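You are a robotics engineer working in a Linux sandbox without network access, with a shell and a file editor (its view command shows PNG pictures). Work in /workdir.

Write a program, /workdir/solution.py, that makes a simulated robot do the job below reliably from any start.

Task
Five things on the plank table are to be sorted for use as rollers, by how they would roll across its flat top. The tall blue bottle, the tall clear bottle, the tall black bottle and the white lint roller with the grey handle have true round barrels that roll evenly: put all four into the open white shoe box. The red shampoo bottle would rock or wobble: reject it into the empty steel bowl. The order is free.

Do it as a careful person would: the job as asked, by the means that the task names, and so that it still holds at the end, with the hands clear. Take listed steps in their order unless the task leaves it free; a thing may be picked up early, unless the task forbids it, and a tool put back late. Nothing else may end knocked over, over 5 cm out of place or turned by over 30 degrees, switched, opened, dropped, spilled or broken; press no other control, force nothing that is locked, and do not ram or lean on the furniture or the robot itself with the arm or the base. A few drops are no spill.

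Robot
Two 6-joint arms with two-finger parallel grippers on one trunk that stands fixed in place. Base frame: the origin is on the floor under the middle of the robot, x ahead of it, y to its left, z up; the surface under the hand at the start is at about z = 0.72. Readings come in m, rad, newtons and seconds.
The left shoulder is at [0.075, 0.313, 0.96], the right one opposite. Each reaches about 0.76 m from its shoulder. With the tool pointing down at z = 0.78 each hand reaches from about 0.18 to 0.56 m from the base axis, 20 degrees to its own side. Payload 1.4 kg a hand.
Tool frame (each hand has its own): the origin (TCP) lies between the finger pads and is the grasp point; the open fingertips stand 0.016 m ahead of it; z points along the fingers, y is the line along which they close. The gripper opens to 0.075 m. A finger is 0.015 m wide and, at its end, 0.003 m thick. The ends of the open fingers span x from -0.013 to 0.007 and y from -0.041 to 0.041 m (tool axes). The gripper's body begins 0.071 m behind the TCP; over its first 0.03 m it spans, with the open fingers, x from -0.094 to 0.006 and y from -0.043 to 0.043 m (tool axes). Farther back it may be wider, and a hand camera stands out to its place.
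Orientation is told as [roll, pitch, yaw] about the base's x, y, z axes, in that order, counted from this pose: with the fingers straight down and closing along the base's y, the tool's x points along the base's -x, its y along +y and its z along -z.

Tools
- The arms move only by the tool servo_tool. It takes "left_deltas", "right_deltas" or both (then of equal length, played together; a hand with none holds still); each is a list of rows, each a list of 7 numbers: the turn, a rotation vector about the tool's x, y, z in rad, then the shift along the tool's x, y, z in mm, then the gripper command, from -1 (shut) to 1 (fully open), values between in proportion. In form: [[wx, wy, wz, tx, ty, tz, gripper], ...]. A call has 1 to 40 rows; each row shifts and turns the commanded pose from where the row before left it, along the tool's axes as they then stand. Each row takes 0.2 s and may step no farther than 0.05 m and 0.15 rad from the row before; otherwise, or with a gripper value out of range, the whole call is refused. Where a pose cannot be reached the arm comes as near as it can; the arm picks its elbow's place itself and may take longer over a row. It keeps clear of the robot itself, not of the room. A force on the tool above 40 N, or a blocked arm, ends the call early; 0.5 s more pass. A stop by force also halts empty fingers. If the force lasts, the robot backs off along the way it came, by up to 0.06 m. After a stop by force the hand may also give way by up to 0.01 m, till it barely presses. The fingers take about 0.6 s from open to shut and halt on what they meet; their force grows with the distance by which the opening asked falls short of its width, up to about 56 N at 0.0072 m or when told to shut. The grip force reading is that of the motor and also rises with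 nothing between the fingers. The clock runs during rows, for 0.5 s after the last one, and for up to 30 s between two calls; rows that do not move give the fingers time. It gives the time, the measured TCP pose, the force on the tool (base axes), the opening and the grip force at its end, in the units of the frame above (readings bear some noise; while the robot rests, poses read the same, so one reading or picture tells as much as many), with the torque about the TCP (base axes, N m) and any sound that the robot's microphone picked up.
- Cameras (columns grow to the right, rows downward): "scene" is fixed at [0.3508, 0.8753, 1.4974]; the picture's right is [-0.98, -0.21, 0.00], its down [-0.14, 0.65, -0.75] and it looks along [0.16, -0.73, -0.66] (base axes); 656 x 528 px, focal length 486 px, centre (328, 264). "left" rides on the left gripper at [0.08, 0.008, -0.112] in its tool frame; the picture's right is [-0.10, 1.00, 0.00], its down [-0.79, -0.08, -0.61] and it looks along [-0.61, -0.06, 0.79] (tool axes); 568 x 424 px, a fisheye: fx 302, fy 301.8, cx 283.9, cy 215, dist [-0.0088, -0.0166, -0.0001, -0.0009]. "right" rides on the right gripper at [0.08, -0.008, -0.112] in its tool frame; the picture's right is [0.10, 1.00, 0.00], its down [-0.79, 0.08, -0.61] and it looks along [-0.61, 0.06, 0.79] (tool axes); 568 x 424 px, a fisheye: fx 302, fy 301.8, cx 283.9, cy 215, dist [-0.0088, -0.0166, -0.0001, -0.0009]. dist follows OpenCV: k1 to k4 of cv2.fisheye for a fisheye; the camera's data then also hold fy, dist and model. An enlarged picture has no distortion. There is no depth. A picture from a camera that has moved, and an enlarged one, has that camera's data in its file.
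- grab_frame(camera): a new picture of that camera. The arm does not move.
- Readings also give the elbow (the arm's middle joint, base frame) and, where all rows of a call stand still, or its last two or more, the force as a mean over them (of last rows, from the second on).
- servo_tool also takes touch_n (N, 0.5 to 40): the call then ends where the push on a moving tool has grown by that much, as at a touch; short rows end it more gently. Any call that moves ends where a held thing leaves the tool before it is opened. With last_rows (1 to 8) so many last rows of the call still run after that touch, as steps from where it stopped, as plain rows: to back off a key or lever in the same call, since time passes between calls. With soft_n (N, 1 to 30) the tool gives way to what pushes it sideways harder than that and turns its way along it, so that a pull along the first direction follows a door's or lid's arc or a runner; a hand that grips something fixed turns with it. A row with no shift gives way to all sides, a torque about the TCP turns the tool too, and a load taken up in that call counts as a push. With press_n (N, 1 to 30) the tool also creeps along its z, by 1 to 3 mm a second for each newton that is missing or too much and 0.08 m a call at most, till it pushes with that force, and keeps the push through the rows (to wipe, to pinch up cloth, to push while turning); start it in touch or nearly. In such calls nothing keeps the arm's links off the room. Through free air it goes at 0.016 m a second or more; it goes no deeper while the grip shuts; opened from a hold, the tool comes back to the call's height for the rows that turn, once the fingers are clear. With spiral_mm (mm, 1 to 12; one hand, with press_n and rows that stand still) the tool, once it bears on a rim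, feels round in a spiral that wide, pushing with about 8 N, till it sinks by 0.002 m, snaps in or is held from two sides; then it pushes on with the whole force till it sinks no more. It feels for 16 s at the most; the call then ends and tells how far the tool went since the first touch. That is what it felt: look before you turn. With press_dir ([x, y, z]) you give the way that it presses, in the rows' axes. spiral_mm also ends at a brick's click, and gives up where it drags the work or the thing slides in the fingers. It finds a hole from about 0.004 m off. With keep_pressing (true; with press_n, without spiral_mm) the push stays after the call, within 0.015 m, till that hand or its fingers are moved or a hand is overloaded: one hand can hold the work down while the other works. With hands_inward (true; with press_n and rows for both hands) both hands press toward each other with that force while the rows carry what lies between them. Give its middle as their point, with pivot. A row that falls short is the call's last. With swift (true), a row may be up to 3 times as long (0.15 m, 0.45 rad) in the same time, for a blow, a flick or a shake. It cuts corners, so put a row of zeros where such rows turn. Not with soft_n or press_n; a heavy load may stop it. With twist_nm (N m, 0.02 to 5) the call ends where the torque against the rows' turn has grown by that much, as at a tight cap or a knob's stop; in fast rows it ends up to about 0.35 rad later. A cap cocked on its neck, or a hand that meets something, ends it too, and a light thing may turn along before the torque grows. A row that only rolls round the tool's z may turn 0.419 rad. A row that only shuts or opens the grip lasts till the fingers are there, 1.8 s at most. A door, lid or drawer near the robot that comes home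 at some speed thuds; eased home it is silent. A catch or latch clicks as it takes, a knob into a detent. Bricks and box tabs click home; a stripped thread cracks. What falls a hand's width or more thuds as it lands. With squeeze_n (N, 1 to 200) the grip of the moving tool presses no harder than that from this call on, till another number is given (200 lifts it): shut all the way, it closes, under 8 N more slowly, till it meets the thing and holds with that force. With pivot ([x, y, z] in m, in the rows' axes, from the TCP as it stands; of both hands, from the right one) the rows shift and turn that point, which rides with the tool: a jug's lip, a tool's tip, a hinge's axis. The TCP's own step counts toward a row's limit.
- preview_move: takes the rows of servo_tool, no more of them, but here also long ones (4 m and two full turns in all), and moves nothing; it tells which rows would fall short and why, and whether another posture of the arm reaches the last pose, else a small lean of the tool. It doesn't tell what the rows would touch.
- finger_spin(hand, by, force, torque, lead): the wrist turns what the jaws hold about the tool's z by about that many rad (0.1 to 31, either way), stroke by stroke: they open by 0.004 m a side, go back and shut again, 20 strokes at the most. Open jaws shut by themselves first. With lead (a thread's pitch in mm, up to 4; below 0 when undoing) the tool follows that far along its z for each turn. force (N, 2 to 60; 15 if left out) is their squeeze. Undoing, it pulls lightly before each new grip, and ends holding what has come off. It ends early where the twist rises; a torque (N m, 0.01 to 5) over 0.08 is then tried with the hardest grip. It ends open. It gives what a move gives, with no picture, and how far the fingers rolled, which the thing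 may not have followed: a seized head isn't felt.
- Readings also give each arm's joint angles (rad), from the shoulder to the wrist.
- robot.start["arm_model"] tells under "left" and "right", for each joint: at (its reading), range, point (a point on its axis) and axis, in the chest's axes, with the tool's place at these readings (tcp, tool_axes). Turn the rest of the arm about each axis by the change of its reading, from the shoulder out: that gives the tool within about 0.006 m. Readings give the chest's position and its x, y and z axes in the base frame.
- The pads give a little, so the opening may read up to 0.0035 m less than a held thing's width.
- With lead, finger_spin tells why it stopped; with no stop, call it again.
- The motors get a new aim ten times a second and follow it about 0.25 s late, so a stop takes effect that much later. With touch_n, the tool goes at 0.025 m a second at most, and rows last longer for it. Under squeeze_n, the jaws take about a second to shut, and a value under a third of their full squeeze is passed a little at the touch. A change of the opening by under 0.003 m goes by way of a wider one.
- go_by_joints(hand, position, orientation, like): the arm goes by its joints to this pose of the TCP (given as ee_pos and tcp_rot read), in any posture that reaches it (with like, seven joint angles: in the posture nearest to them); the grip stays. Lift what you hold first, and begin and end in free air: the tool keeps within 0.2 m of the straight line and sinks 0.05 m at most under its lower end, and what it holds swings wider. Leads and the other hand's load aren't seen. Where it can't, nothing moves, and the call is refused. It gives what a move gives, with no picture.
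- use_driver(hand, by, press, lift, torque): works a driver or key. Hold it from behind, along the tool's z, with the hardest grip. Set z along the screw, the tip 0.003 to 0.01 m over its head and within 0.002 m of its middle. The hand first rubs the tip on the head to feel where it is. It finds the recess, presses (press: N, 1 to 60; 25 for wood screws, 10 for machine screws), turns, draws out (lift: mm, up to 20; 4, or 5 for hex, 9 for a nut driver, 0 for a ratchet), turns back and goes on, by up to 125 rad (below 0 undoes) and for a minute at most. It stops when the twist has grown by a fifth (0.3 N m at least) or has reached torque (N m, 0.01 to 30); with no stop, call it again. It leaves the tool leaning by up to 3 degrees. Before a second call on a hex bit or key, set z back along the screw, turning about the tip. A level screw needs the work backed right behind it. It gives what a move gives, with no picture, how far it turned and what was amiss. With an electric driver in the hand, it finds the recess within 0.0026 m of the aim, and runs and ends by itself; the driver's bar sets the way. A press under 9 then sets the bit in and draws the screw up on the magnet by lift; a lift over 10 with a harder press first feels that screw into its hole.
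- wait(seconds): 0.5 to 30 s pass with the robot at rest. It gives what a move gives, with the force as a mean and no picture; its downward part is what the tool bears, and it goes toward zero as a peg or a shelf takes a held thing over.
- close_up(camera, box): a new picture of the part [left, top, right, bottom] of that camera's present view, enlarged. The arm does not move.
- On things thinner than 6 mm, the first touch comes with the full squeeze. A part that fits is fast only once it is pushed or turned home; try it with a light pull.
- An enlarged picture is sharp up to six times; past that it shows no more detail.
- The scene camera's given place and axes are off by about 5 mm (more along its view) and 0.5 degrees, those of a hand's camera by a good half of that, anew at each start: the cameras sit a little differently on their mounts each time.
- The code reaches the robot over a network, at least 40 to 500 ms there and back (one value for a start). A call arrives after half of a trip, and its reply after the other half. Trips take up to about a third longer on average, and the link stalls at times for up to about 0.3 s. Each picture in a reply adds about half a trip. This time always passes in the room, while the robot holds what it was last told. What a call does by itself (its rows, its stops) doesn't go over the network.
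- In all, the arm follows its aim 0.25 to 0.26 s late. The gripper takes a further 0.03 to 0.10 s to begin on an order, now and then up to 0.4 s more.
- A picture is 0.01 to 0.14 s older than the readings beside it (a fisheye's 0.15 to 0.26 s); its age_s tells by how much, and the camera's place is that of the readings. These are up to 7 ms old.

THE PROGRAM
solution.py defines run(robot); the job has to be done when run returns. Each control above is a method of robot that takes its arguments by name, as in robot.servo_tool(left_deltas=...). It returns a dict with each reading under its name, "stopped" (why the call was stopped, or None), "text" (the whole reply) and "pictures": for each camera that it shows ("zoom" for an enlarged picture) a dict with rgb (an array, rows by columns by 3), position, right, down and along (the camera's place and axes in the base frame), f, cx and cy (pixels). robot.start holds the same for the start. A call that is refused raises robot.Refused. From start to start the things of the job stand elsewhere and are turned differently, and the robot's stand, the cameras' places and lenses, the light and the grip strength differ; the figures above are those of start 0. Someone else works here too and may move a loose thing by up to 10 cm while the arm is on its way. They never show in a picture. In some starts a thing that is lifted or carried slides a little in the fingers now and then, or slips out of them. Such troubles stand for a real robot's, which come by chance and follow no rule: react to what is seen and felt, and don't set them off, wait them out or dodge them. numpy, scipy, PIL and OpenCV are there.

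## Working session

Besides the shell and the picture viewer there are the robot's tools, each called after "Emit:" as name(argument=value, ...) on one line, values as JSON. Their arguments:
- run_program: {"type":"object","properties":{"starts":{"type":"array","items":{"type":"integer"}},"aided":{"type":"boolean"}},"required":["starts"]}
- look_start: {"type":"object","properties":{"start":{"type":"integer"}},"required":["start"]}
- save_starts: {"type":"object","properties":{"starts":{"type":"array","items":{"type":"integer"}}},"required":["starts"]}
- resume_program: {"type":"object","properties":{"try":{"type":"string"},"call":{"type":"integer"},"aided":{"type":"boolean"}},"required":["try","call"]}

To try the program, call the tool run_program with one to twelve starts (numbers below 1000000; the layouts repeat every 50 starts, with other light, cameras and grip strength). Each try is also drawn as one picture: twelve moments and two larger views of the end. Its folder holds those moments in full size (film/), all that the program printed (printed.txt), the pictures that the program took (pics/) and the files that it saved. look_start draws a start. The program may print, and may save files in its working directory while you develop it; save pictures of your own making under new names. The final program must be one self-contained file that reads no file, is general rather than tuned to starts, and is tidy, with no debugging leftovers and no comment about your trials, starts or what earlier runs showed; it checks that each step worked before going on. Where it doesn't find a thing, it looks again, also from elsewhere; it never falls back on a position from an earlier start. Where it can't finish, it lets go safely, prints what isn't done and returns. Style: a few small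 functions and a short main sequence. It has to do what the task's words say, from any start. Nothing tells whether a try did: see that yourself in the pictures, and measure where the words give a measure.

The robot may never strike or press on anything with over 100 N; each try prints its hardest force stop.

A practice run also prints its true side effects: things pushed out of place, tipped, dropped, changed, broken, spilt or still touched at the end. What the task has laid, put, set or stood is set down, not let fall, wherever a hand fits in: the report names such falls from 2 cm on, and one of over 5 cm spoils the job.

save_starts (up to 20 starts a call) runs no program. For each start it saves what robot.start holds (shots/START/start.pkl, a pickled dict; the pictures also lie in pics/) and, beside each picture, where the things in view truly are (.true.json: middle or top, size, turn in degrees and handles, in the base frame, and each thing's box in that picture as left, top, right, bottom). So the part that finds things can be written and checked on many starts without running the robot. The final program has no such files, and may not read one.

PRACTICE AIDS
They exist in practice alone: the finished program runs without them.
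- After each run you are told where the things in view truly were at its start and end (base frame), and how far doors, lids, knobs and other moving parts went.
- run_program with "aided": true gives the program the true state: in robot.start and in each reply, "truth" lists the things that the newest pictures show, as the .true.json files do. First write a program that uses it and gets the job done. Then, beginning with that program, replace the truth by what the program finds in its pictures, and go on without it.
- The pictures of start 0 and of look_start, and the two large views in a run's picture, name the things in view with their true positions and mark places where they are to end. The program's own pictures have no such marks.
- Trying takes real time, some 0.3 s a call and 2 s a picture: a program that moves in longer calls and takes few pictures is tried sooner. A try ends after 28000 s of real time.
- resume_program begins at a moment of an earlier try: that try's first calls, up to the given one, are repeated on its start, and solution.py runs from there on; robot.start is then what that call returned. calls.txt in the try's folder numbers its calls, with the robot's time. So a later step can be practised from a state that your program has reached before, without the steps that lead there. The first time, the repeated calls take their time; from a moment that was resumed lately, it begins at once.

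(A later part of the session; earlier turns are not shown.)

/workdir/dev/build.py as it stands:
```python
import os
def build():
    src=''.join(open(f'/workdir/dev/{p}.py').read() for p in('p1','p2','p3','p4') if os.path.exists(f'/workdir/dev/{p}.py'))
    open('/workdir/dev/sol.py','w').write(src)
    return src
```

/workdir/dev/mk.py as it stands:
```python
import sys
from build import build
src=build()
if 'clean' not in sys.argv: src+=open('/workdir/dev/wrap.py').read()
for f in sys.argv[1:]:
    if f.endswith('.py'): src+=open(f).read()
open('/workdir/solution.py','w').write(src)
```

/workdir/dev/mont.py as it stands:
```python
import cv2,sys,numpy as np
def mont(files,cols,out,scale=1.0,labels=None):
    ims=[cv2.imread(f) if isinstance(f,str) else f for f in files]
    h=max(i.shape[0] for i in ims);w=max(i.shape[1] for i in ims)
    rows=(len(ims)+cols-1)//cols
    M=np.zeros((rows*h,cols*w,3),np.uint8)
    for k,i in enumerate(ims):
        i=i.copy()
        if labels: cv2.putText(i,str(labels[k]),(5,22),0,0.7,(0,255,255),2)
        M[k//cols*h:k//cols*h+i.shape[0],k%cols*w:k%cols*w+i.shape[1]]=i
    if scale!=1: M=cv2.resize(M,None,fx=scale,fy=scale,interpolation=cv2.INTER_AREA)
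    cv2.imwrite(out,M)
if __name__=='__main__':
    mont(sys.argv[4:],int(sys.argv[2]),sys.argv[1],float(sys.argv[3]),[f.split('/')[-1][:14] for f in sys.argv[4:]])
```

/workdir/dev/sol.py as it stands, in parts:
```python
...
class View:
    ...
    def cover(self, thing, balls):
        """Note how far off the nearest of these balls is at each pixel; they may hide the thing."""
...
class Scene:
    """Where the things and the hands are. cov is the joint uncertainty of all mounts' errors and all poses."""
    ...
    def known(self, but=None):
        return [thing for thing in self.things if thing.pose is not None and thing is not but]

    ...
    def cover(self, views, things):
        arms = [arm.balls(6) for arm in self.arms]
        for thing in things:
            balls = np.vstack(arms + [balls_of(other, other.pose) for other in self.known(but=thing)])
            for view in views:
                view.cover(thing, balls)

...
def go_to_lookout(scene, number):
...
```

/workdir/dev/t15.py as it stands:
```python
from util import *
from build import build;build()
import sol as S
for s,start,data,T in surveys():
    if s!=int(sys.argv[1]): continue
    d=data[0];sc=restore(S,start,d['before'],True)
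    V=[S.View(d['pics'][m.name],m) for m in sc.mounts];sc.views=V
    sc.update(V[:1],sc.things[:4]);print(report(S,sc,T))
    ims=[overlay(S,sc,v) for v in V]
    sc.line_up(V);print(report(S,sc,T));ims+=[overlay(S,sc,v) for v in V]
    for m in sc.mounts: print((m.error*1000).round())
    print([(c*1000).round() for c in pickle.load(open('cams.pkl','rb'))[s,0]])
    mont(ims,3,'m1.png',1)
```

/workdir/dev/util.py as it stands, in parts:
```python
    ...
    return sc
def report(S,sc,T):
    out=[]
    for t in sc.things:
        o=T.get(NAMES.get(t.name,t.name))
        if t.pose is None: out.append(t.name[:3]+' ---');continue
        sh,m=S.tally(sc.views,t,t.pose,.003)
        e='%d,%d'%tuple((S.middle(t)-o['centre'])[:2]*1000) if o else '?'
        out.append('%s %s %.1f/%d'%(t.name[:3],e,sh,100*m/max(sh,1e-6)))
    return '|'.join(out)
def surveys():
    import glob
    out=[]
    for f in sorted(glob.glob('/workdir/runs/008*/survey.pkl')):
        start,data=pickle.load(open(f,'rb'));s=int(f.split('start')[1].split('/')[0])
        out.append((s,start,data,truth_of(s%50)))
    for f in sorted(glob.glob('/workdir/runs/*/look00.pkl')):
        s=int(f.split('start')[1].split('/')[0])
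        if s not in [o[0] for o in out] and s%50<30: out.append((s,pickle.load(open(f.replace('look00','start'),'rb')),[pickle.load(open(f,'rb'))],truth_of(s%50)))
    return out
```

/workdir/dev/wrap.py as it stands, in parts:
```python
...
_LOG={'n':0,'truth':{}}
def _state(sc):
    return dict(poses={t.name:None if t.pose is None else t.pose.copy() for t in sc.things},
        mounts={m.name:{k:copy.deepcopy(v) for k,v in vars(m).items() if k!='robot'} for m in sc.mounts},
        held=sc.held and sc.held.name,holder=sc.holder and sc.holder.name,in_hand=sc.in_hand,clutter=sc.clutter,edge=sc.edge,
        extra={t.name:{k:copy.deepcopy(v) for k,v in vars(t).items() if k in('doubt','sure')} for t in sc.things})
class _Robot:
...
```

View /workdir/dev/m1.png

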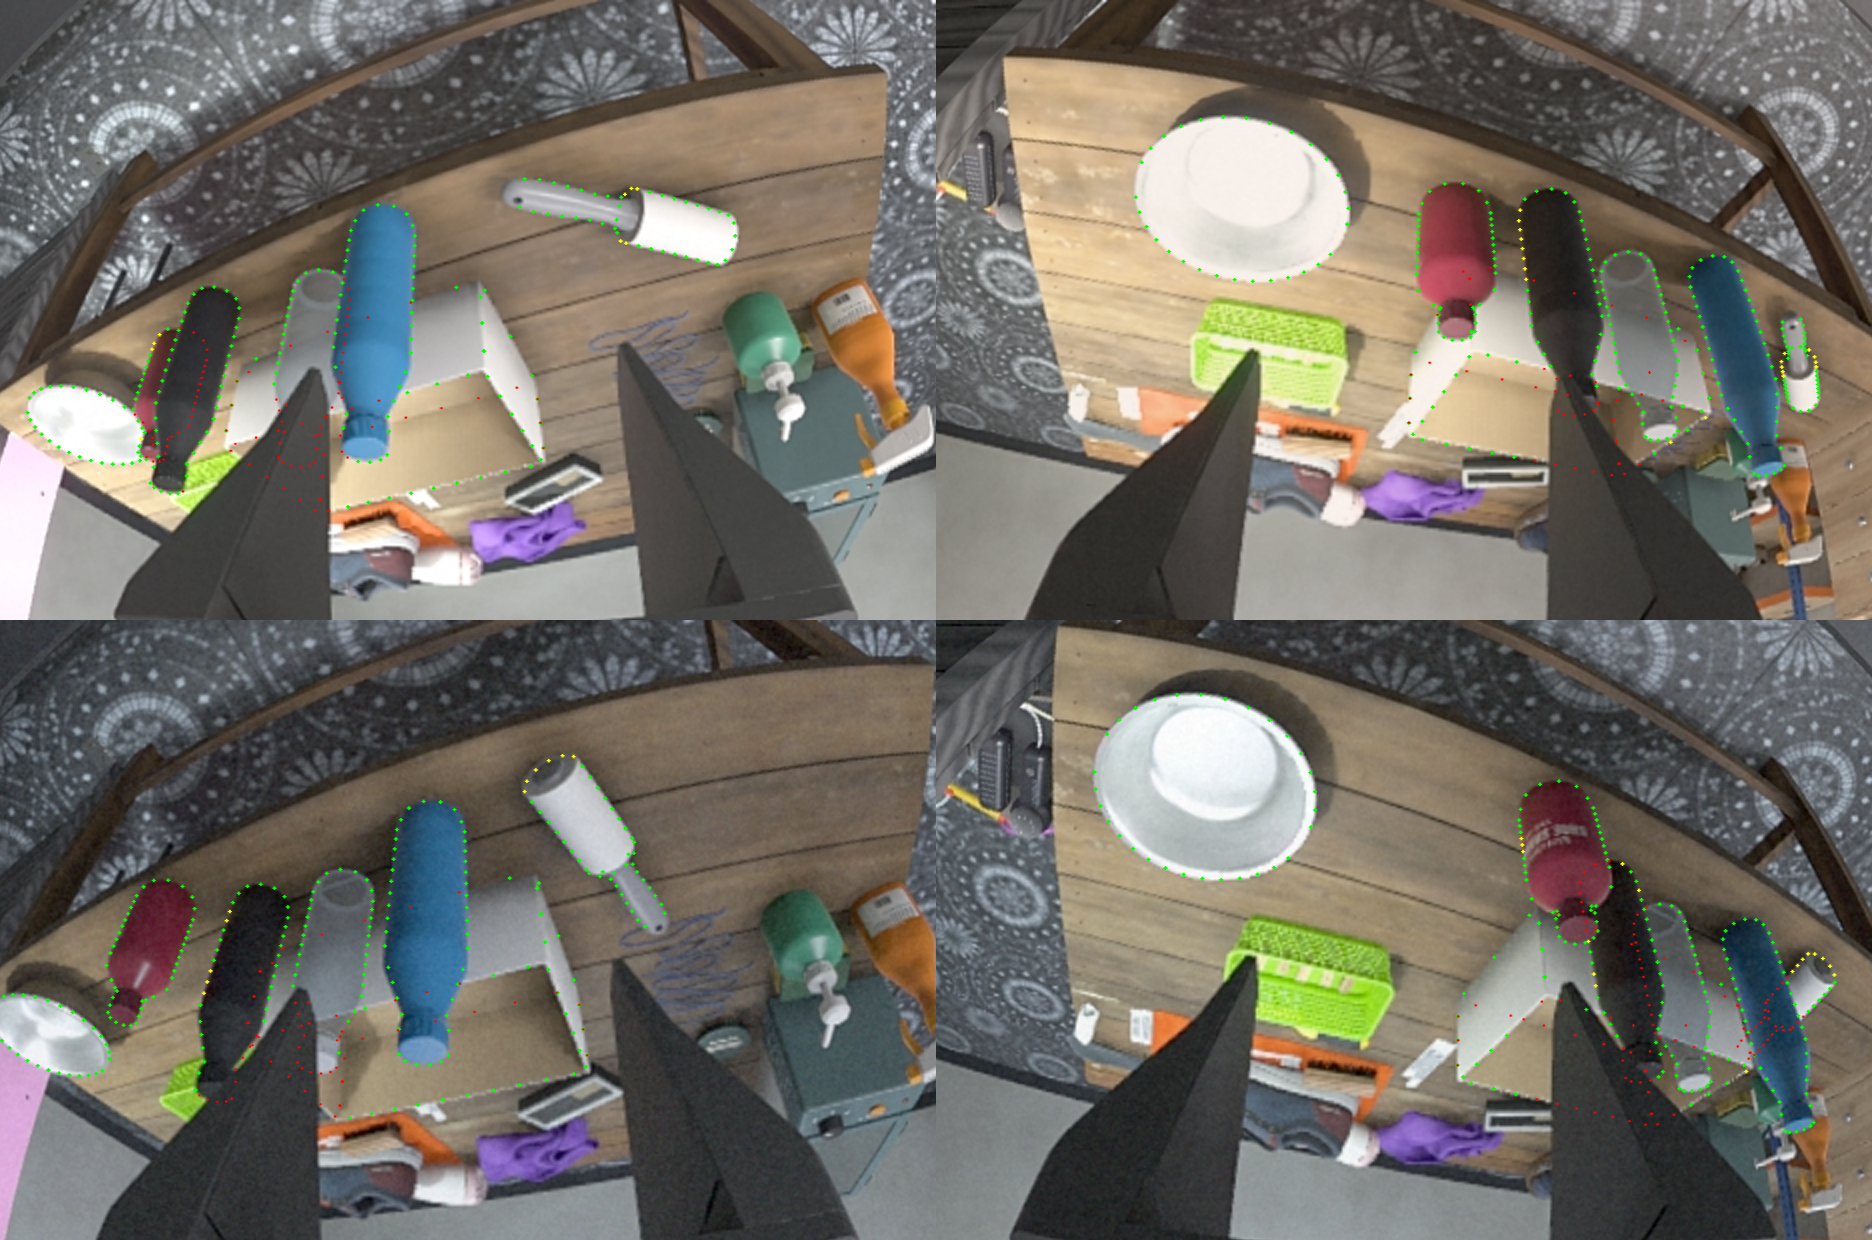

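```bash
cd /workdir/dev; sed -i 's/    out=\[\]\n    for t in sc.things/XX/' util.py; python3 - <<'E'
s=open('util.py').read()
s=s.replace("def report(S,sc,T):\n    out=[]\n","def report(S,sc,T):\n    out=[];sc.cover(sc.views,sc.known())\n")
open('util.py','w').write(s)
E
sed -i "s/mont(ims,3,'m1.png',1)/mont(ims,3,'m1.png',.8)/" t15.py; OMP_NUM_THREADS=1 python3 t15.py 25
```

```text
blu -81,-11 2.5/39|red -213,-72 2.1/21|ste -39,-8 3.0/39|sho -32,-2 1.9/42|bla ---|lin ---|cle ---
blu -81,-11 2.6/63|red -213,-72 2.5/18|ste -39,-8 3.0/94|sho -32,-2 1.9/55|bla ---|lin ---|cle ---
[0. 0. 0. 0. 0. 0.]
[-10. -68.  49. -71. -41.  54.   1.   1. -13.   1.  -2.   5.]
[-88. -18. -40. 159.  24. -91.   1. -18.  -3.   0.  -1.  -2.]
[array([-3., -5.,  2.,  2.,  1., -3.]), array([ -2., -34., -25., -27., -13.,  11.,   0.,  -1.,   0.,   1.,  -0.,  -0.]), array([-14.,  11.,  -3.,  16.,  -6.,  56.,  -0.,   1.,   1.,  -0.,  -0.,  -0.])]
```

View /workdir/dev/m1.png

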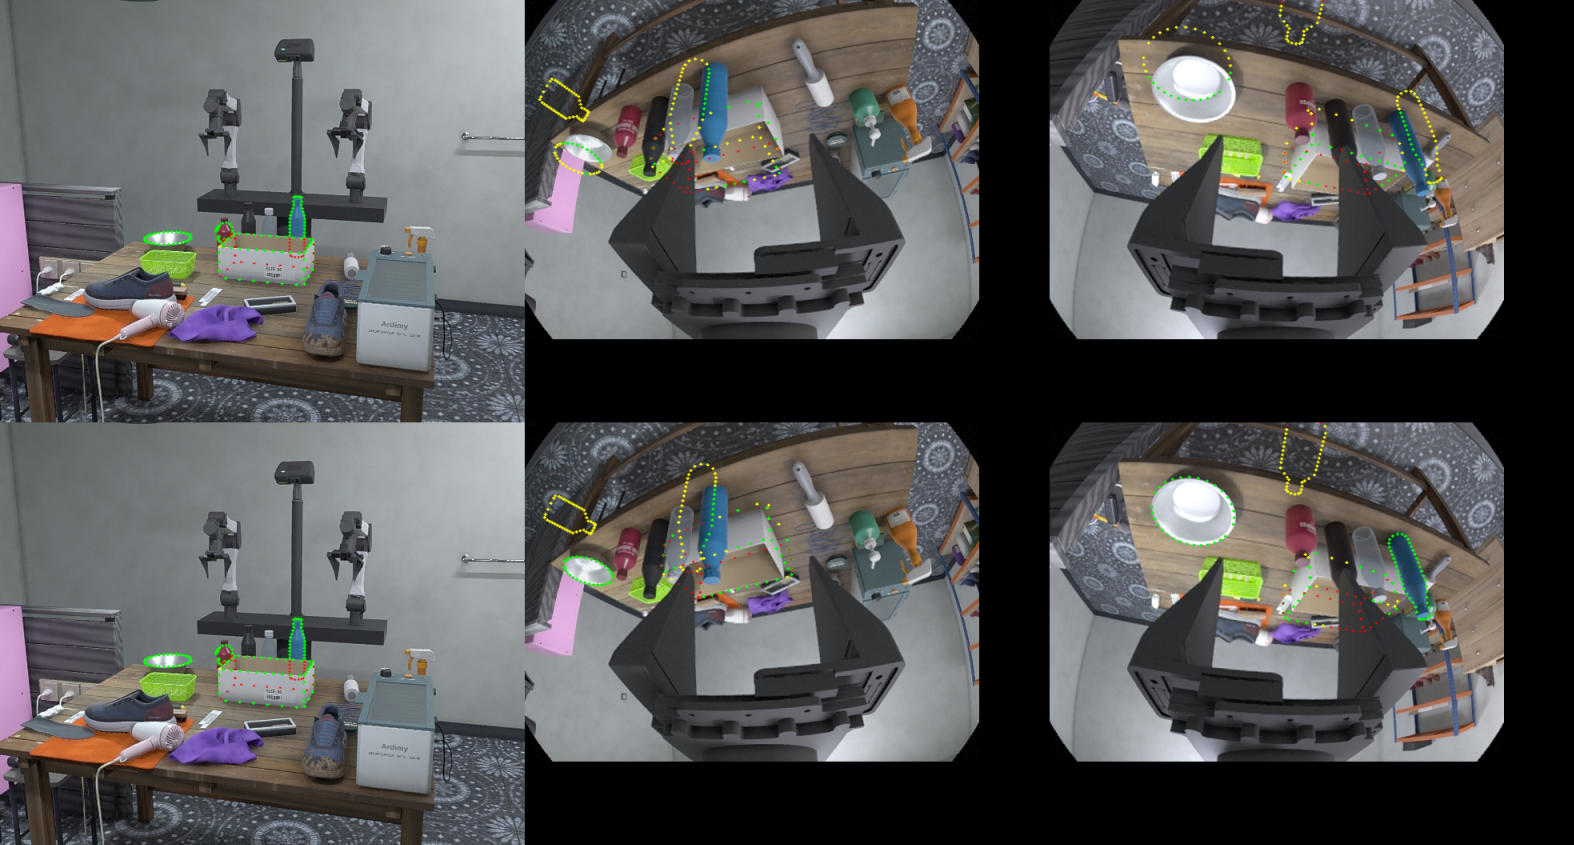

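```bash
cd /workdir/dev; cat > e2.py <<'E'


def run(robot):
    robot=_LOG['robot']=_Robot(robot)
    sc=Scene(robot);data=[];T={}
    for n in range(3):
        go_to_lookout(sc,n)
        pics={m.name:robot.grab_frame(camera=m.name)['pictures'][m.name] for m in sc.mounts}
        data.append(dict(before=_state(sc),pics=pics,truth=dict(_LOG['truth'])))
    pickle.dump((robot.start,data),open('survey.pkl','wb'))
E
python3 mk.py e2.py; sed -i "s#/workdir/runs/008\*/survey.pkl#/workdir/runs/*/survey.pkl#" util.py; python3 -c "import sys;sys.path.insert(0,'/workdir');import solution"
```

```text
(no output)
```

Emit:
run_program(starts=[50,3,5,6,7,8,9,12,14,17,18,20])

```text
start 50: the program ran to its end; ended at 19 s after 15 calls; force stops 0; side effects: none; picture: runs/009_start50/film.png
truly, at the start (base frame, m): lint roller middle [0.546, 0.444, 0.746], turned 110.0 degrees; shoe box middle [0.665, 0.207, 0.778], turned -1.0 degrees; empty black bottle middle [0.524, 0.051, 0.829], turned -89.0 degrees; empty clear bottle middle [0.438, 0.094, 0.819], turned -106.0 degrees; empty blue bottle middle [0.439, 0.249, 0.839], turned -16.0 degrees; red shampoo bottle middle [0.505, -0.085, 0.794], turned 156.0 degrees; bright steel rinse bowl middle [0.512, -0.33, 0.748], turned -27.0 degrees; lid middle [0.438, 0.094, 0.913], turned -106.0 degrees; lid middle [0.505, -0.085, 0.863], turned 156.0 degrees; lid middle [0.524, 0.051, 0.933], turned -89.0 degrees; lid middle [0.439, 0.249, 0.953], turned -16.0 degrees
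truly, at the end (base frame, m): lint roller middle [0.546, 0.444, 0.746], turned 110.0 degrees; shoe box middle [0.665, 0.207, 0.778], turned -1.0 degrees; empty black bottle middle [0.524, 0.051, 0.829], turned -89.0 degrees; empty clear bottle middle [0.438, 0.094, 0.819], turned -106.0 degrees; empty blue bottle middle [0.439, 0.249, 0.839], turned -16.0 degrees; red shampoo bottle middle [0.505, -0.085, 0.794], turned 156.0 degrees; bright steel rinse bowl middle [0.512, -0.33, 0.748], turned -27.0 degrees; lid middle [0.439, 0.249, 0.953], turned -16.0 degrees; lid middle [0.438, 0.094, 0.913], turned -106.0 degrees; lid middle [0.524, 0.051, 0.933], turned -89.0 degrees; lid middle [0.505, -0.085, 0.863], turned 156.0 degrees; soap pump middle [0.715, 0.575, 0.854], slid to -0.0 (shut 0.0, open 0.013)
truly, parts that move: soap pump slides from 0 (shut) to 13 (open) mm: -0 at the start, -0 to -0 on the way, -0 at the end

start 3: the program ran to its end; ended at 23 s after 15 calls; force stops 0; side effects: none; picture: runs/009_start3/film.png
truly, at the start (base frame, m): lint roller middle [0.548, 0.424, 0.746], turned 136.0 degrees; shoe box middle [0.662, 0.105, 0.778], turned 90.0 degrees; empty black bottle middle [0.602, -0.111, 0.829], turned 168.0 degrees; empty clear bottle middle [0.488, 0.106, 0.819], turned 89.0 degrees; empty blue bottle middle [0.506, 0.242, 0.839], turned -136.0 degrees; red shampoo bottle middle [0.505, -0.103, 0.794], turned 20.0 degrees; bright steel rinse bowl middle [0.512, -0.359, 0.748], turned 90.0 degrees; lid middle [0.488, 0.106, 0.913], turned 89.0 degrees; lid middle [0.506, 0.242, 0.953], turned -136.0 degrees; lid middle [0.505, -0.103, 0.863], turned 20.0 degrees; lid middle [0.602, -0.111, 0.933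], turned 168.0 degrees
truly, at the end (base frame, m): lint roller middle [0.548, 0.424, 0.746], turned 136.0 degrees; shoe box middle [0.662, 0.105, 0.778], turned 90.0 degrees; empty black bottle middle [0.602, -0.111, 0.829], turned 168.0 degrees; empty clear bottle middle [0.488, 0.106, 0.819], turned 89.0 degrees; empty blue bottle middle [0.506, 0.242, 0.839], turned -136.0 degrees; red shampoo bottle middle [0.505, -0.103, 0.794], turned 20.0 degrees; bright steel rinse bowl middle [0.512, -0.359, 0.748], turned 90.0 degrees; lid middle [0.506, 0.242, 0.953], turned -136.0 degrees; lid middle [0.488, 0.106, 0.913], turned 89.0 degrees; lid middle [0.602, -0.111, 0.933], turned 168.0 degrees; lid middle [0.505, -0.103, 0.863], turned 20.0 degrees; soap pump middle [0.715, 0.525, 0.854], slid to -0.0 (shut 0.0, open 0.013)
truly, parts that move: soap pump slides from 0 (shut) to 13 (open) mm: -0 at the start, -0 to -0 on the way, -0 at the end

start 5: the program ran to its end; ended at 23 s after 15 calls; force stops 0; side effects: none; picture: runs/009_start5/film.png
truly, at the start (base frame, m): lint roller middle [0.516, 0.376, 0.746], turned 49.0 degrees; shoe box middle [0.662, 0.105, 0.778], turned 90.0 degrees; empty black bottle middle [0.517, -0.036, 0.829], turned 10.0 degrees; empty clear bottle middle [0.446, 0.091, 0.819], turned -14.0 degrees; empty blue bottle middle [0.476, 0.181, 0.839], turned -60.0 degrees; red shampoo bottle middle [0.503, -0.144, 0.794], turned 94.0 degrees; bright steel rinse bowl middle [0.534, -0.343, 0.748], turned -17.0 degrees; lid middle [0.517, -0.036, 0.933], turned 10.0 degrees; lid middle [0.503, -0.144, 0.863], turned 94.0 degrees; lid middle [0.446, 0.091, 0.913], turned -14.0 degrees; lid middle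 [0.476, 0.181, 0.953], turned -60.0 degrees
truly, at the end (base frame, m): lint roller middle [0.516, 0.376, 0.746], turned 49.0 degrees; shoe box middle [0.662, 0.105, 0.778], turned 90.0 degrees; empty black bottle middle [0.517, -0.036, 0.829], turned 10.0 degrees; empty clear bottle middle [0.446, 0.091, 0.819], turned -14.0 degrees; empty blue bottle middle [0.476, 0.181, 0.839], turned -60.0 degrees; red shampoo bottle middle [0.503, -0.144, 0.794], turned 94.0 degrees; bright steel rinse bowl middle [0.534, -0.343, 0.748], turned -17.0 degrees; lid middle [0.476, 0.181, 0.953], turned -60.0 degrees; lid middle [0.446, 0.091, 0.913], turned -14.0 degrees; lid middle [0.503, -0.144, 0.863], turned 94.0 degrees; lid middle [0.517, -0.036, 0.933], turned 10.0 degrees; soap pump middle [0.715, 0.525, 0.854], slid to -0.0 (shut 0.0, open 0.013)
truly, parts that move: soap pump slides from 0 (shut) to 13 (open) mm: -0 at the start, -0 to -0 on the way, -0 at the end

start 6: the program ran to its end; ended at 19 s after 15 calls; force stops 0; side effects: none; picture: runs/009_start6/film.png
truly, at the start (base frame, m): lint roller middle [0.471, 0.347, 0.746], turned 3.0 degrees; shoe box middle [0.612, 0.105, 0.778], turned 90.0 degrees; empty black bottle middle [0.438, -0.031, 0.829], turned -96.0 degrees; empty clear bottle middle [0.391, 0.121, 0.819], turned -75.0 degrees; empty blue bottle middle [0.452, 0.209, 0.839], turned -110.0 degrees; red shampoo bottle middle [0.46, -0.125, 0.794], turned 85.0 degrees; bright steel rinse bowl middle [0.472, -0.337, 0.748], turned -158.0 degrees; lid middle [0.438, -0.031, 0.933], turned -97.0 degrees; lid middle [0.46, -0.125, 0.863], turned 85.0 degrees; lid middle [0.391, 0.121, 0.913], turned -76.0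 degrees; lid middle [0.452, 0.209, 0.953], turned -110.0 degrees
truly, at the end (base frame, m): lint roller middle [0.471, 0.347, 0.746], turned 3.0 degrees; shoe box middle [0.612, 0.105, 0.778], turned 90.0 degrees; empty black bottle middle [0.438, -0.031, 0.829], turned -96.0 degrees; empty clear bottle middle [0.391, 0.121, 0.819], turned -75.0 degrees; empty blue bottle middle [0.452, 0.209, 0.839], turned -110.0 degrees; red shampoo bottle middle [0.46, -0.125, 0.794], turned 85.0 degrees; bright steel rinse bowl middle [0.472, -0.337, 0.748], turned -158.0 degrees; lid middle [0.452, 0.209, 0.953], turned -110.0 degrees; lid middle [0.391, 0.121, 0.913], turned -76.0 degrees; lid middle [0.46, -0.125, 0.863], turned 85.0 degrees; lid middle [0.438, -0.031, 0.933], turned -97.0 degrees; soap pump middle [0.665, 0.525, 0.854], slid to -0.0 (shut 0.0, open 0.013); stain remover spray trigger middle [0.675, 0.606, 0.9], turned to -0.0 degrees (shut 0.0, open 20.0)
truly, parts that move: soap pump slides from 0 (shut) to 13 (open) mm: -0 at the start, -0 to -0 on the way, -0 at the end; stain remover spray trigger turns from 0 (shut) to 20 (open) degrees: -0 at the start, -0 to -0 on the way, -0 at the end

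start 7: the program ran to its end; ended at 22 s after 15 calls; force stops 0; side effects: none; picture: runs/009_start7/film.png
truly, at the start (base frame, m): lint roller middle [0.444, 0.35, 0.746], turned 101.0 degrees; shoe box middle [0.612, 0.105, 0.778], turned 90.0 degrees; empty black bottle middle [0.42, 0.01, 0.829], turned -162.0 degrees; empty clear bottle middle [0.395, 0.116, 0.819], turned 1.0 degrees; empty blue bottle middle [0.47, 0.17, 0.839], turned 90.0 degrees; red shampoo bottle middle [0.389, -0.118, 0.794], turned 14.0 degrees; bright steel rinse bowl middle [0.463, -0.308, 0.748], turned 75.0 degrees; lid middle [0.42, 0.01, 0.933], turned -162.0 degrees; lid middle [0.389, -0.118, 0.863], turned 14.0 degrees; lid middle [0.395, 0.116, 0.913], turned 0.0 degrees; lid middle [0.47, 0.17, 0.953], turned 90.0 degrees
truly, at the end (base frame, m): lint roller middle [0.444, 0.35, 0.746], turned 101.0 degrees; shoe box middle [0.612, 0.105, 0.778], turned 90.0 degrees; empty black bottle middle [0.42, 0.01, 0.829], turned -162.0 degrees; empty clear bottle middle [0.395, 0.116, 0.819], turned 1.0 degrees; empty blue bottle middle [0.47, 0.17, 0.839], turned 90.0 degrees; red shampoo bottle middle [0.389, -0.118, 0.794], turned 14.0 degrees; bright steel rinse bowl middle [0.463, -0.308, 0.748], turned 75.0 degrees; lid middle [0.47, 0.17, 0.953], turned 90.0 degrees; lid middle [0.395, 0.116, 0.913], turned 0.0 degrees; lid middle [0.389, -0.118, 0.863], turned 14.0 degrees; lid middle [0.42, 0.01, 0.933], turned -162.0 degrees; soap pump middle [0.665, 0.525, 0.854], slid to -0.0 (shut 0.0, open 0.013); stain remover spray trigger middle [0.675, 0.606, 0.9], turned to -0.0 degrees (shut 0.0, open 20.0)
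truly, parts that move: soap pump slides from 0 (shut) to 13 (open) mm: -0 at the start, -0 to -0 on the way, -0 at the end; stain remover spray trigger turns from 0 (shut) to 20 (open) degrees: -0 at the start, -0 to -0 on the way, -0 at the end

start 8: the program ran to its end; ended at 21 s after 15 calls; force stops 0; side effects: none; picture: runs/009_start8/film.png
truly, at the start (base frame, m): lint roller middle [0.56, 0.395, 0.746], turned 25.0 degrees; shoe box middle [0.712, 0.155, 0.778], turned 90.0 degrees; empty black bottle middle [0.532, 0.025, 0.829], turned -124.0 degrees; empty clear bottle middle [0.543, 0.124, 0.819], turned -38.0 degrees; empty blue bottle middle [0.565, 0.233, 0.839], turned -8.0 degrees; red shampoo bottle middle [0.557, -0.076, 0.794], turned -35.0 degrees; bright steel rinse bowl middle [0.601, -0.298, 0.748], turned -97.0 degrees; lid middle [0.557, -0.076, 0.863], turned -35.0 degrees; lid middle [0.532, 0.025, 0.933], turned -124.0 degrees; lid middle [0.565, 0.233, 0.953], turned -8.0 degrees; green basket middle [0.802, -0.194, 0.751], turned 93.0 degrees
truly, at the end (base frame, m): lint roller middle [0.56, 0.395, 0.746], turned 25.0 degrees; shoe box middle [0.712, 0.155, 0.778], turned 90.0 degrees; empty black bottle middle [0.532, 0.025, 0.829], turned -124.0 degrees; empty clear bottle middle [0.543, 0.124, 0.819], turned -38.0 degrees; empty blue bottle middle [0.565, 0.233, 0.839], turned -8.0 degrees; red shampoo bottle middle [0.557, -0.076, 0.794], turned -35.0 degrees; bright steel rinse bowl middle [0.601, -0.298, 0.748], turned -97.0 degrees; lid middle [0.565, 0.233, 0.953], turned -8.0 degrees; lid middle [0.543, 0.124, 0.913], turned -38.0 degrees; lid middle [0.532, 0.025, 0.933], turned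 -124.0 degrees; lid middle [0.557, -0.076, 0.863], turned -35.0 degrees

start 9: the program ran to its end; ended at 20 s after 15 calls; force stops 0; side effects: none; picture: runs/009_start9/film.png
truly, at the start (base frame, m): lint roller middle [0.526, 0.438, 0.746], turned 58.0 degrees; shoe box middle [0.662, 0.105, 0.778], turned 90.0 degrees; empty black bottle middle [0.464, -0.019, 0.829], turned 33.0 degrees; empty clear bottle middle [0.513, 0.083, 0.819], turned 1.0 degrees; empty blue bottle middle [0.501, 0.194, 0.839], turned 119.0 degrees; red shampoo bottle middle [0.452, -0.121, 0.794], turned -1.0 degrees; bright steel rinse bowl middle [0.562, -0.409, 0.748], turned 93.0 degrees; lid middle [0.452, -0.121, 0.863], turned -1.0 degrees; lid middle [0.501, 0.194, 0.953], turned 119.0 degrees; lid middle [0.513, 0.083, 0.913], turned 1.0 degrees; lid middle [0.464, -0.019, 0.933], turned 33.0 degrees; green basket middle [0.752, -0.244, 0.751], turned 93.0 degrees; clothes peg jaw middle [0.755, -0.277, 0.729], turned to -0.0 degrees (shut 0.0, open 15.0); clothes peg middle [0.751, -0.27, 0.729], turned -177.0 degrees; clothes peg jaw middle [0.758, -0.304, 0.729], turned to -0.0 degrees (shut 0.0, open 15.0); clothes peg middle [0.754, -0.297, 0.729], turned 176.0 degrees
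truly, at the end (base frame, m): lint roller middle [0.526, 0.438, 0.746], turned 58.0 degrees; shoe box middle [0.662, 0.105, 0.778], turned 90.0 degrees; empty black bottle middle [0.464, -0.019, 0.829], turned 33.0 degrees; empty clear bottle middle [0.513, 0.083, 0.819], turned 1.0 degrees; empty blue bottle middle [0.501, 0.194, 0.839], turned 119.0 degrees; red shampoo bottle middle [0.452, -0.121, 0.794], turned -1.0 degrees; bright steel rinse bowl middle [0.562, -0.409, 0.748], turned 93.0 degrees; lid middle [0.501, 0.194, 0.953], turned 119.0 degrees; lid middle [0.513, 0.083, 0.913], turned 1.0 degrees; lid middle [0.452, -0.121, 0.863], turned -1.0 degrees; lid middle [0.464, -0.019, 0.933], turned 33.0 degrees; soap pump middle [0.715, 0.525, 0.854], slid to -0.0 (shut 0.0, open 0.013)
truly, parts that move: clothes peg jaw turns from 0 (shut) to 15 (open) degrees: -0 at the start, -0 to -0 on the way, -0 at the end; clothes peg jaw turns from 0 (shut) to 15 (open) degrees: -0 at the start, -0 to -0 on the way, -0 at the end; soap pump slides from 0 (shut) to 13 (open) mm: -0 at the start, -0 to -0 on the way, -0 at the end

start 12: the program ran to its end; ended at 19 s after 15 calls; force stops 0; side effects: none; picture: runs/009_start12/film.png
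truly, at the start (base frame, m): lint roller middle [0.518, 0.373, 0.746], turned -136.0 degrees; shoe box middle [0.612, 0.105, 0.778], turned 90.0 degrees; empty black bottle middle [0.452, 0.004, 0.829], turned -7.0 degrees; empty clear bottle middle [0.405, 0.09, 0.819], turned -101.0 degrees; empty blue bottle middle [0.442, 0.227, 0.839], turned 172.0 degrees; red shampoo bottle middle [0.449, -0.103, 0.794], turned 134.0 degrees; bright steel rinse bowl middle [0.493, -0.364, 0.748], turned 68.0 degrees; lid middle [0.452, 0.004, 0.933], turned -7.0 degrees; lid middle [0.405, 0.09, 0.913], turned -101.0 degrees; lid middle [0.449, -0.103, 0.863], turned 134.0 degrees; lid middle [0.442, 0.227, 0.953], turned 171.0 degrees
truly, at the end (base frame, m): lint roller middle [0.518, 0.373, 0.746], turned -136.0 degrees; shoe box middle [0.612, 0.105, 0.778], turned 90.0 degrees; empty black bottle middle [0.452, 0.004, 0.829], turned -7.0 degrees; empty clear bottle middle [0.405, 0.09, 0.819], turned -101.0 degrees; empty blue bottle middle [0.442, 0.227, 0.839], turned 172.0 degrees; red shampoo bottle middle [0.449, -0.103, 0.794], turned 134.0 degrees; bright steel rinse bowl middle [0.493, -0.364, 0.748], turned 68.0 degrees; lid middle [0.442, 0.227, 0.953], turned 171.0 degrees; lid middle [0.405, 0.09, 0.913], turned -101.0 degrees; lid middle [0.449, -0.103, 0.863], turned 134.0 degrees; lid middle [0.452, 0.004, 0.933], turned -7.0 degrees; soap pump middle [0.665, 0.525, 0.854], slid to -0.0 (shut 0.0, open 0.013); stain remover spray trigger middle [0.675, 0.606, 0.9], turned to -0.0 degrees (shut 0.0, open 20.0)
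truly, parts that move: soap pump slides from 0 (shut) to 13 (open) mm: -0 at the start, -0 to -0 on the way, -0 at the end; stain remover spray trigger turns from 0 (shut) to 20 (open) degrees: -0 at the start, -0 to -0 on the way, -0 at the end

start 14: the program ran to its end; ended at 19 s after 15 calls; force stops 0; side effects: none; picture: runs/009_start14/film.png
truly, at the start (base frame, m): lint roller middle [0.475, 0.389, 0.746], turned -95.0 degrees; shoe box middle [0.662, 0.155, 0.778], turned 90.0 degrees; empty black bottle middle [0.437, 0.148, 0.829], turned 168.0 degrees; empty clear bottle middle [0.513, 0.058, 0.819], turned -5.0 degrees; empty blue bottle middle [0.52, 0.22, 0.839], turned 90.0 degrees; red shampoo bottle middle [0.519, -0.055, 0.794], turned -91.0 degrees; bright steel rinse bowl middle [0.541, -0.367, 0.748], turned -98.0 degrees; lid middle [0.519, -0.055, 0.863], turned -91.0 degrees; lid middle [0.513, 0.058, 0.913], turned -5.0 degrees; lid middle [0.52, 0.22, 0.953], turned 90.0 degrees; clothes peg jaw middle [0.758, -0.254, 0.729], turned to -0.0 degrees (shut 0.0, open 15.0); clothes peg middle [0.754, -0.247, 0.729], turned 176.0 degrees; clothes peg jaw middle [0.755, -0.227, 0.729], turned to -0.0 degrees (shut 0.0, open 15.0); green basket middle [0.752, -0.194, 0.751], turned 93.0 degrees; clothes peg middle [0.751, -0.22, 0.729], turned -177.0 degrees; lid middle [0.437, 0.148, 0.933], turned 168.0 degrees
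truly, at the end (base frame, m): lint roller middle [0.475, 0.389, 0.746], turned -95.0 degrees; shoe box middle [0.662, 0.155, 0.778], turned 90.0 degrees; empty black bottle middle [0.437, 0.148, 0.829], turned 168.0 degrees; empty clear bottle middle [0.513, 0.058, 0.819], turned -5.0 degrees; empty blue bottle middle [0.52, 0.22, 0.839], turned 90.0 degrees; red shampoo bottle middle [0.519, -0.055, 0.794], turned -91.0 degrees; bright steel rinse bowl middle [0.541, -0.367, 0.748], turned -98.0 degrees; lid middle [0.52, 0.22, 0.953], turned 90.0 degrees; lid middle [0.437, 0.148, 0.933], turned 168.0 degrees; lid middle [0.513, 0.058, 0.913], turned -5.0 degrees; lid middle [0.519, -0.055, 0.863], turned -91.0 degrees; soap pump middle [0.715, 0.575, 0.854], slid to -0.0 (shut 0.0, open 0.013)
truly, parts that move: clothes peg jaw turns from 0 (shut) to 15 (open) degrees: -0 at the start, -0 to -0 on the way, -0 at the end; clothes peg jaw turns from 0 (shut) to 15 (open) degrees: -0 at the start, -0 to -0 on the way, -0 at the end; soap pump slides from 0 (shut) to 13 (open) mm: -0 at the start, -0 to -0 on the way, -0 at the end

start 17: the program ran to its end; ended at 19 s after 15 calls; force stops 0; side effects: none; picture: runs/009_start17/film.png
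truly, at the start (base frame, m): lint roller middle [0.453, 0.382, 0.746], turned -93.0 degrees; shoe box middle [0.612, 0.155, 0.778], turned 90.0 degrees; empty black bottle middle [0.469, -0.044, 0.829], turned 94.0 degrees; empty clear bottle middle [0.429, 0.096, 0.819], turned 101.0 degrees; empty blue bottle middle [0.437, 0.222, 0.839], turned 14.0 degrees; red shampoo bottle middle [0.387, -0.009, 0.794], turned 86.0 degrees; bright steel rinse bowl middle [0.47, -0.224, 0.748], turned 6.0 degrees; lid middle [0.387, -0.009, 0.863], turned 86.0 degrees; lid middle [0.469, -0.044, 0.933], turned 93.0 degrees; lid middle [0.429, 0.096, 0.913], turned 101.0 degrees; lid middle [0.437, 0.222, 0.953], turned 14.0 degrees
truly, at the end (base frame, m): lint roller middle [0.453, 0.382, 0.746], turned -93.0 degrees; shoe box middle [0.612, 0.155, 0.778], turned 90.0 degrees; empty black bottle middle [0.469, -0.044, 0.829], turned 94.0 degrees; empty clear bottle middle [0.429, 0.096, 0.819], turned 101.0 degrees; empty blue bottle middle [0.437, 0.222, 0.839], turned 14.0 degrees; red shampoo bottle middle [0.387, -0.009, 0.794], turned 86.0 degrees; bright steel rinse bowl middle [0.47, -0.224, 0.748], turned 6.0 degrees; lid middle [0.437, 0.222, 0.953], turned 14.0 degrees; lid middle [0.429, 0.096, 0.913], turned 101.0 degrees; lid middle [0.469, -0.044, 0.933], turned 93.0 degrees; lid middle [0.387, -0.009, 0.863], turned 86.0 degrees; soap pump middle [0.665, 0.575, 0.854], slid to -0.0 (shut 0.0, open 0.013)
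truly, parts that move: soap pump slides from 0 (shut) to 13 (open) mm: -0 at the start, -0 to -0 on the way, -0 at the end

start 18: the program ran to its end; ended at 21 s after 15 calls; force stops 0; side effects: none; picture: runs/009_start18/film.png
truly, at the start (base frame, m): lint roller middle [0.569, 0.352, 0.746], turned -81.0 degrees; shoe box middle [0.662, 0.055, 0.778], turned 90.0 degrees; empty black bottle middle [0.52, -0.06, 0.829], turned 90.0 degrees; empty clear bottle middle [0.489, 0.032, 0.819], turned 68.0 degrees; empty blue bottle middle [0.476, 0.125, 0.839], turned 112.0 degrees; red shampoo bottle middle [0.449, -0.164, 0.794], turned 106.0 degrees; bright steel rinse bowl middle [0.503, -0.407, 0.748], turned -76.0 degrees; lid middle [0.449, -0.164, 0.863], turned 106.0 degrees; lid middle [0.52, -0.06, 0.933], turned 90.0 degrees; lid middle [0.489, 0.032, 0.913], turned 68.0 degrees; lid middle [0.476, 0.125, 0.953], turned 112.0 degrees
truly, at the end (base frame, m): lint roller middle [0.569, 0.352, 0.746], turned -81.0 degrees; shoe box middle [0.662, 0.055, 0.778], turned 90.0 degrees; empty black bottle middle [0.52, -0.06, 0.829], turned 90.0 degrees; empty clear bottle middle [0.489, 0.032, 0.819], turned 68.0 degrees; empty blue bottle middle [0.476, 0.125, 0.839], turned 112.0 degrees; red shampoo bottle middle [0.449, -0.164, 0.794], turned 106.0 degrees; bright steel rinse bowl middle [0.503, -0.407, 0.748], turned -76.0 degrees; lid middle [0.476, 0.125, 0.953], turned 112.0 degrees; lid middle [0.449, -0.164, 0.863], turned 106.0 degrees; lid middle [0.52, -0.06, 0.933], turned 90.0 degrees; lid middle [0.489, 0.032, 0.913], turned 68.0 degrees; soap pump middle [0.715, 0.475, 0.854], slid to -0.0 (shut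 0.0, open 0.013); stain remover spray trigger middle [0.725, 0.556, 0.9], turned to -0.0 degrees (shut 0.0, open 20.0)
truly, parts that move: soap pump slides from 0 (shut) to 13 (open) mm: -0 at the start, -0 to -0 on the way, -0 at the end; stain remover spray trigger turns from 0 (shut) to 20 (open) degrees: -0 at the start, -0 to -0 on the way, -0 at the end

start 20: the program ran to its end; ended at 16 s after 15 calls; force stops 0; side effects: none; picture: runs/009_start20/film.png
truly, at the start (base frame, m): lint roller middle [0.567, 0.355, 0.746], turned 87.0 degrees; shoe box middle [0.712, 0.055, 0.778], turned 90.0 degrees; empty black bottle middle [0.515, -0.072, 0.829], turned -70.0 degrees; empty clear bottle middle [0.551, 0.024, 0.819], turned 20.0 degrees; empty blue bottle middle [0.559, 0.155, 0.839], turned 48.0 degrees; red shampoo bottle middle [0.646, -0.156, 0.794], turned -7.0 degrees; bright steel rinse bowl middle [0.599, -0.396, 0.748], turned 168.0 degrees; lid middle [0.515, -0.072, 0.933], turned -70.0 degrees; lid middle [0.551, 0.024, 0.913], turned 20.0 degrees; lid middle [0.646, -0.156, 0.863], turned -7.0 degrees; lid middle [0.559, 0.155, 0.953], turned 48.0 degrees
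truly, at the end (base frame, m): lint roller middle [0.567, 0.355, 0.746], turned 87.0 degrees; shoe box middle [0.712, 0.055, 0.778], turned 90.0 degrees; empty black bottle middle [0.515, -0.072, 0.829], turned -70.0 degrees; empty clear bottle middle [0.551, 0.024, 0.819], turned 20.0 degrees; empty blue bottle middle [0.559, 0.155, 0.839], turned 48.0 degrees; red shampoo bottle middle [0.646, -0.156, 0.794], turned -7.0 degrees; bright steel rinse bowl middle [0.599, -0.396, 0.748], turned 168.0 degrees; lid middle [0.559, 0.155, 0.953], turned 48.0 degrees; lid middle [0.515, -0.072, 0.933], turned -70.0 degrees; lid middle [0.646, -0.156, 0.863], turned -7.0 degrees; lid middle [0.551, 0.024, 0.913], turned 20.0 degrees; soap pump middle [0.765, 0.475, 0.854], slid to -0.0 (shut 0.0, open 0.013)
truly, parts that move: soap pump slides from 0 (shut) to 13 (open) mm: -0 at the start, -0 to -0 on the way, -0 at the end
```

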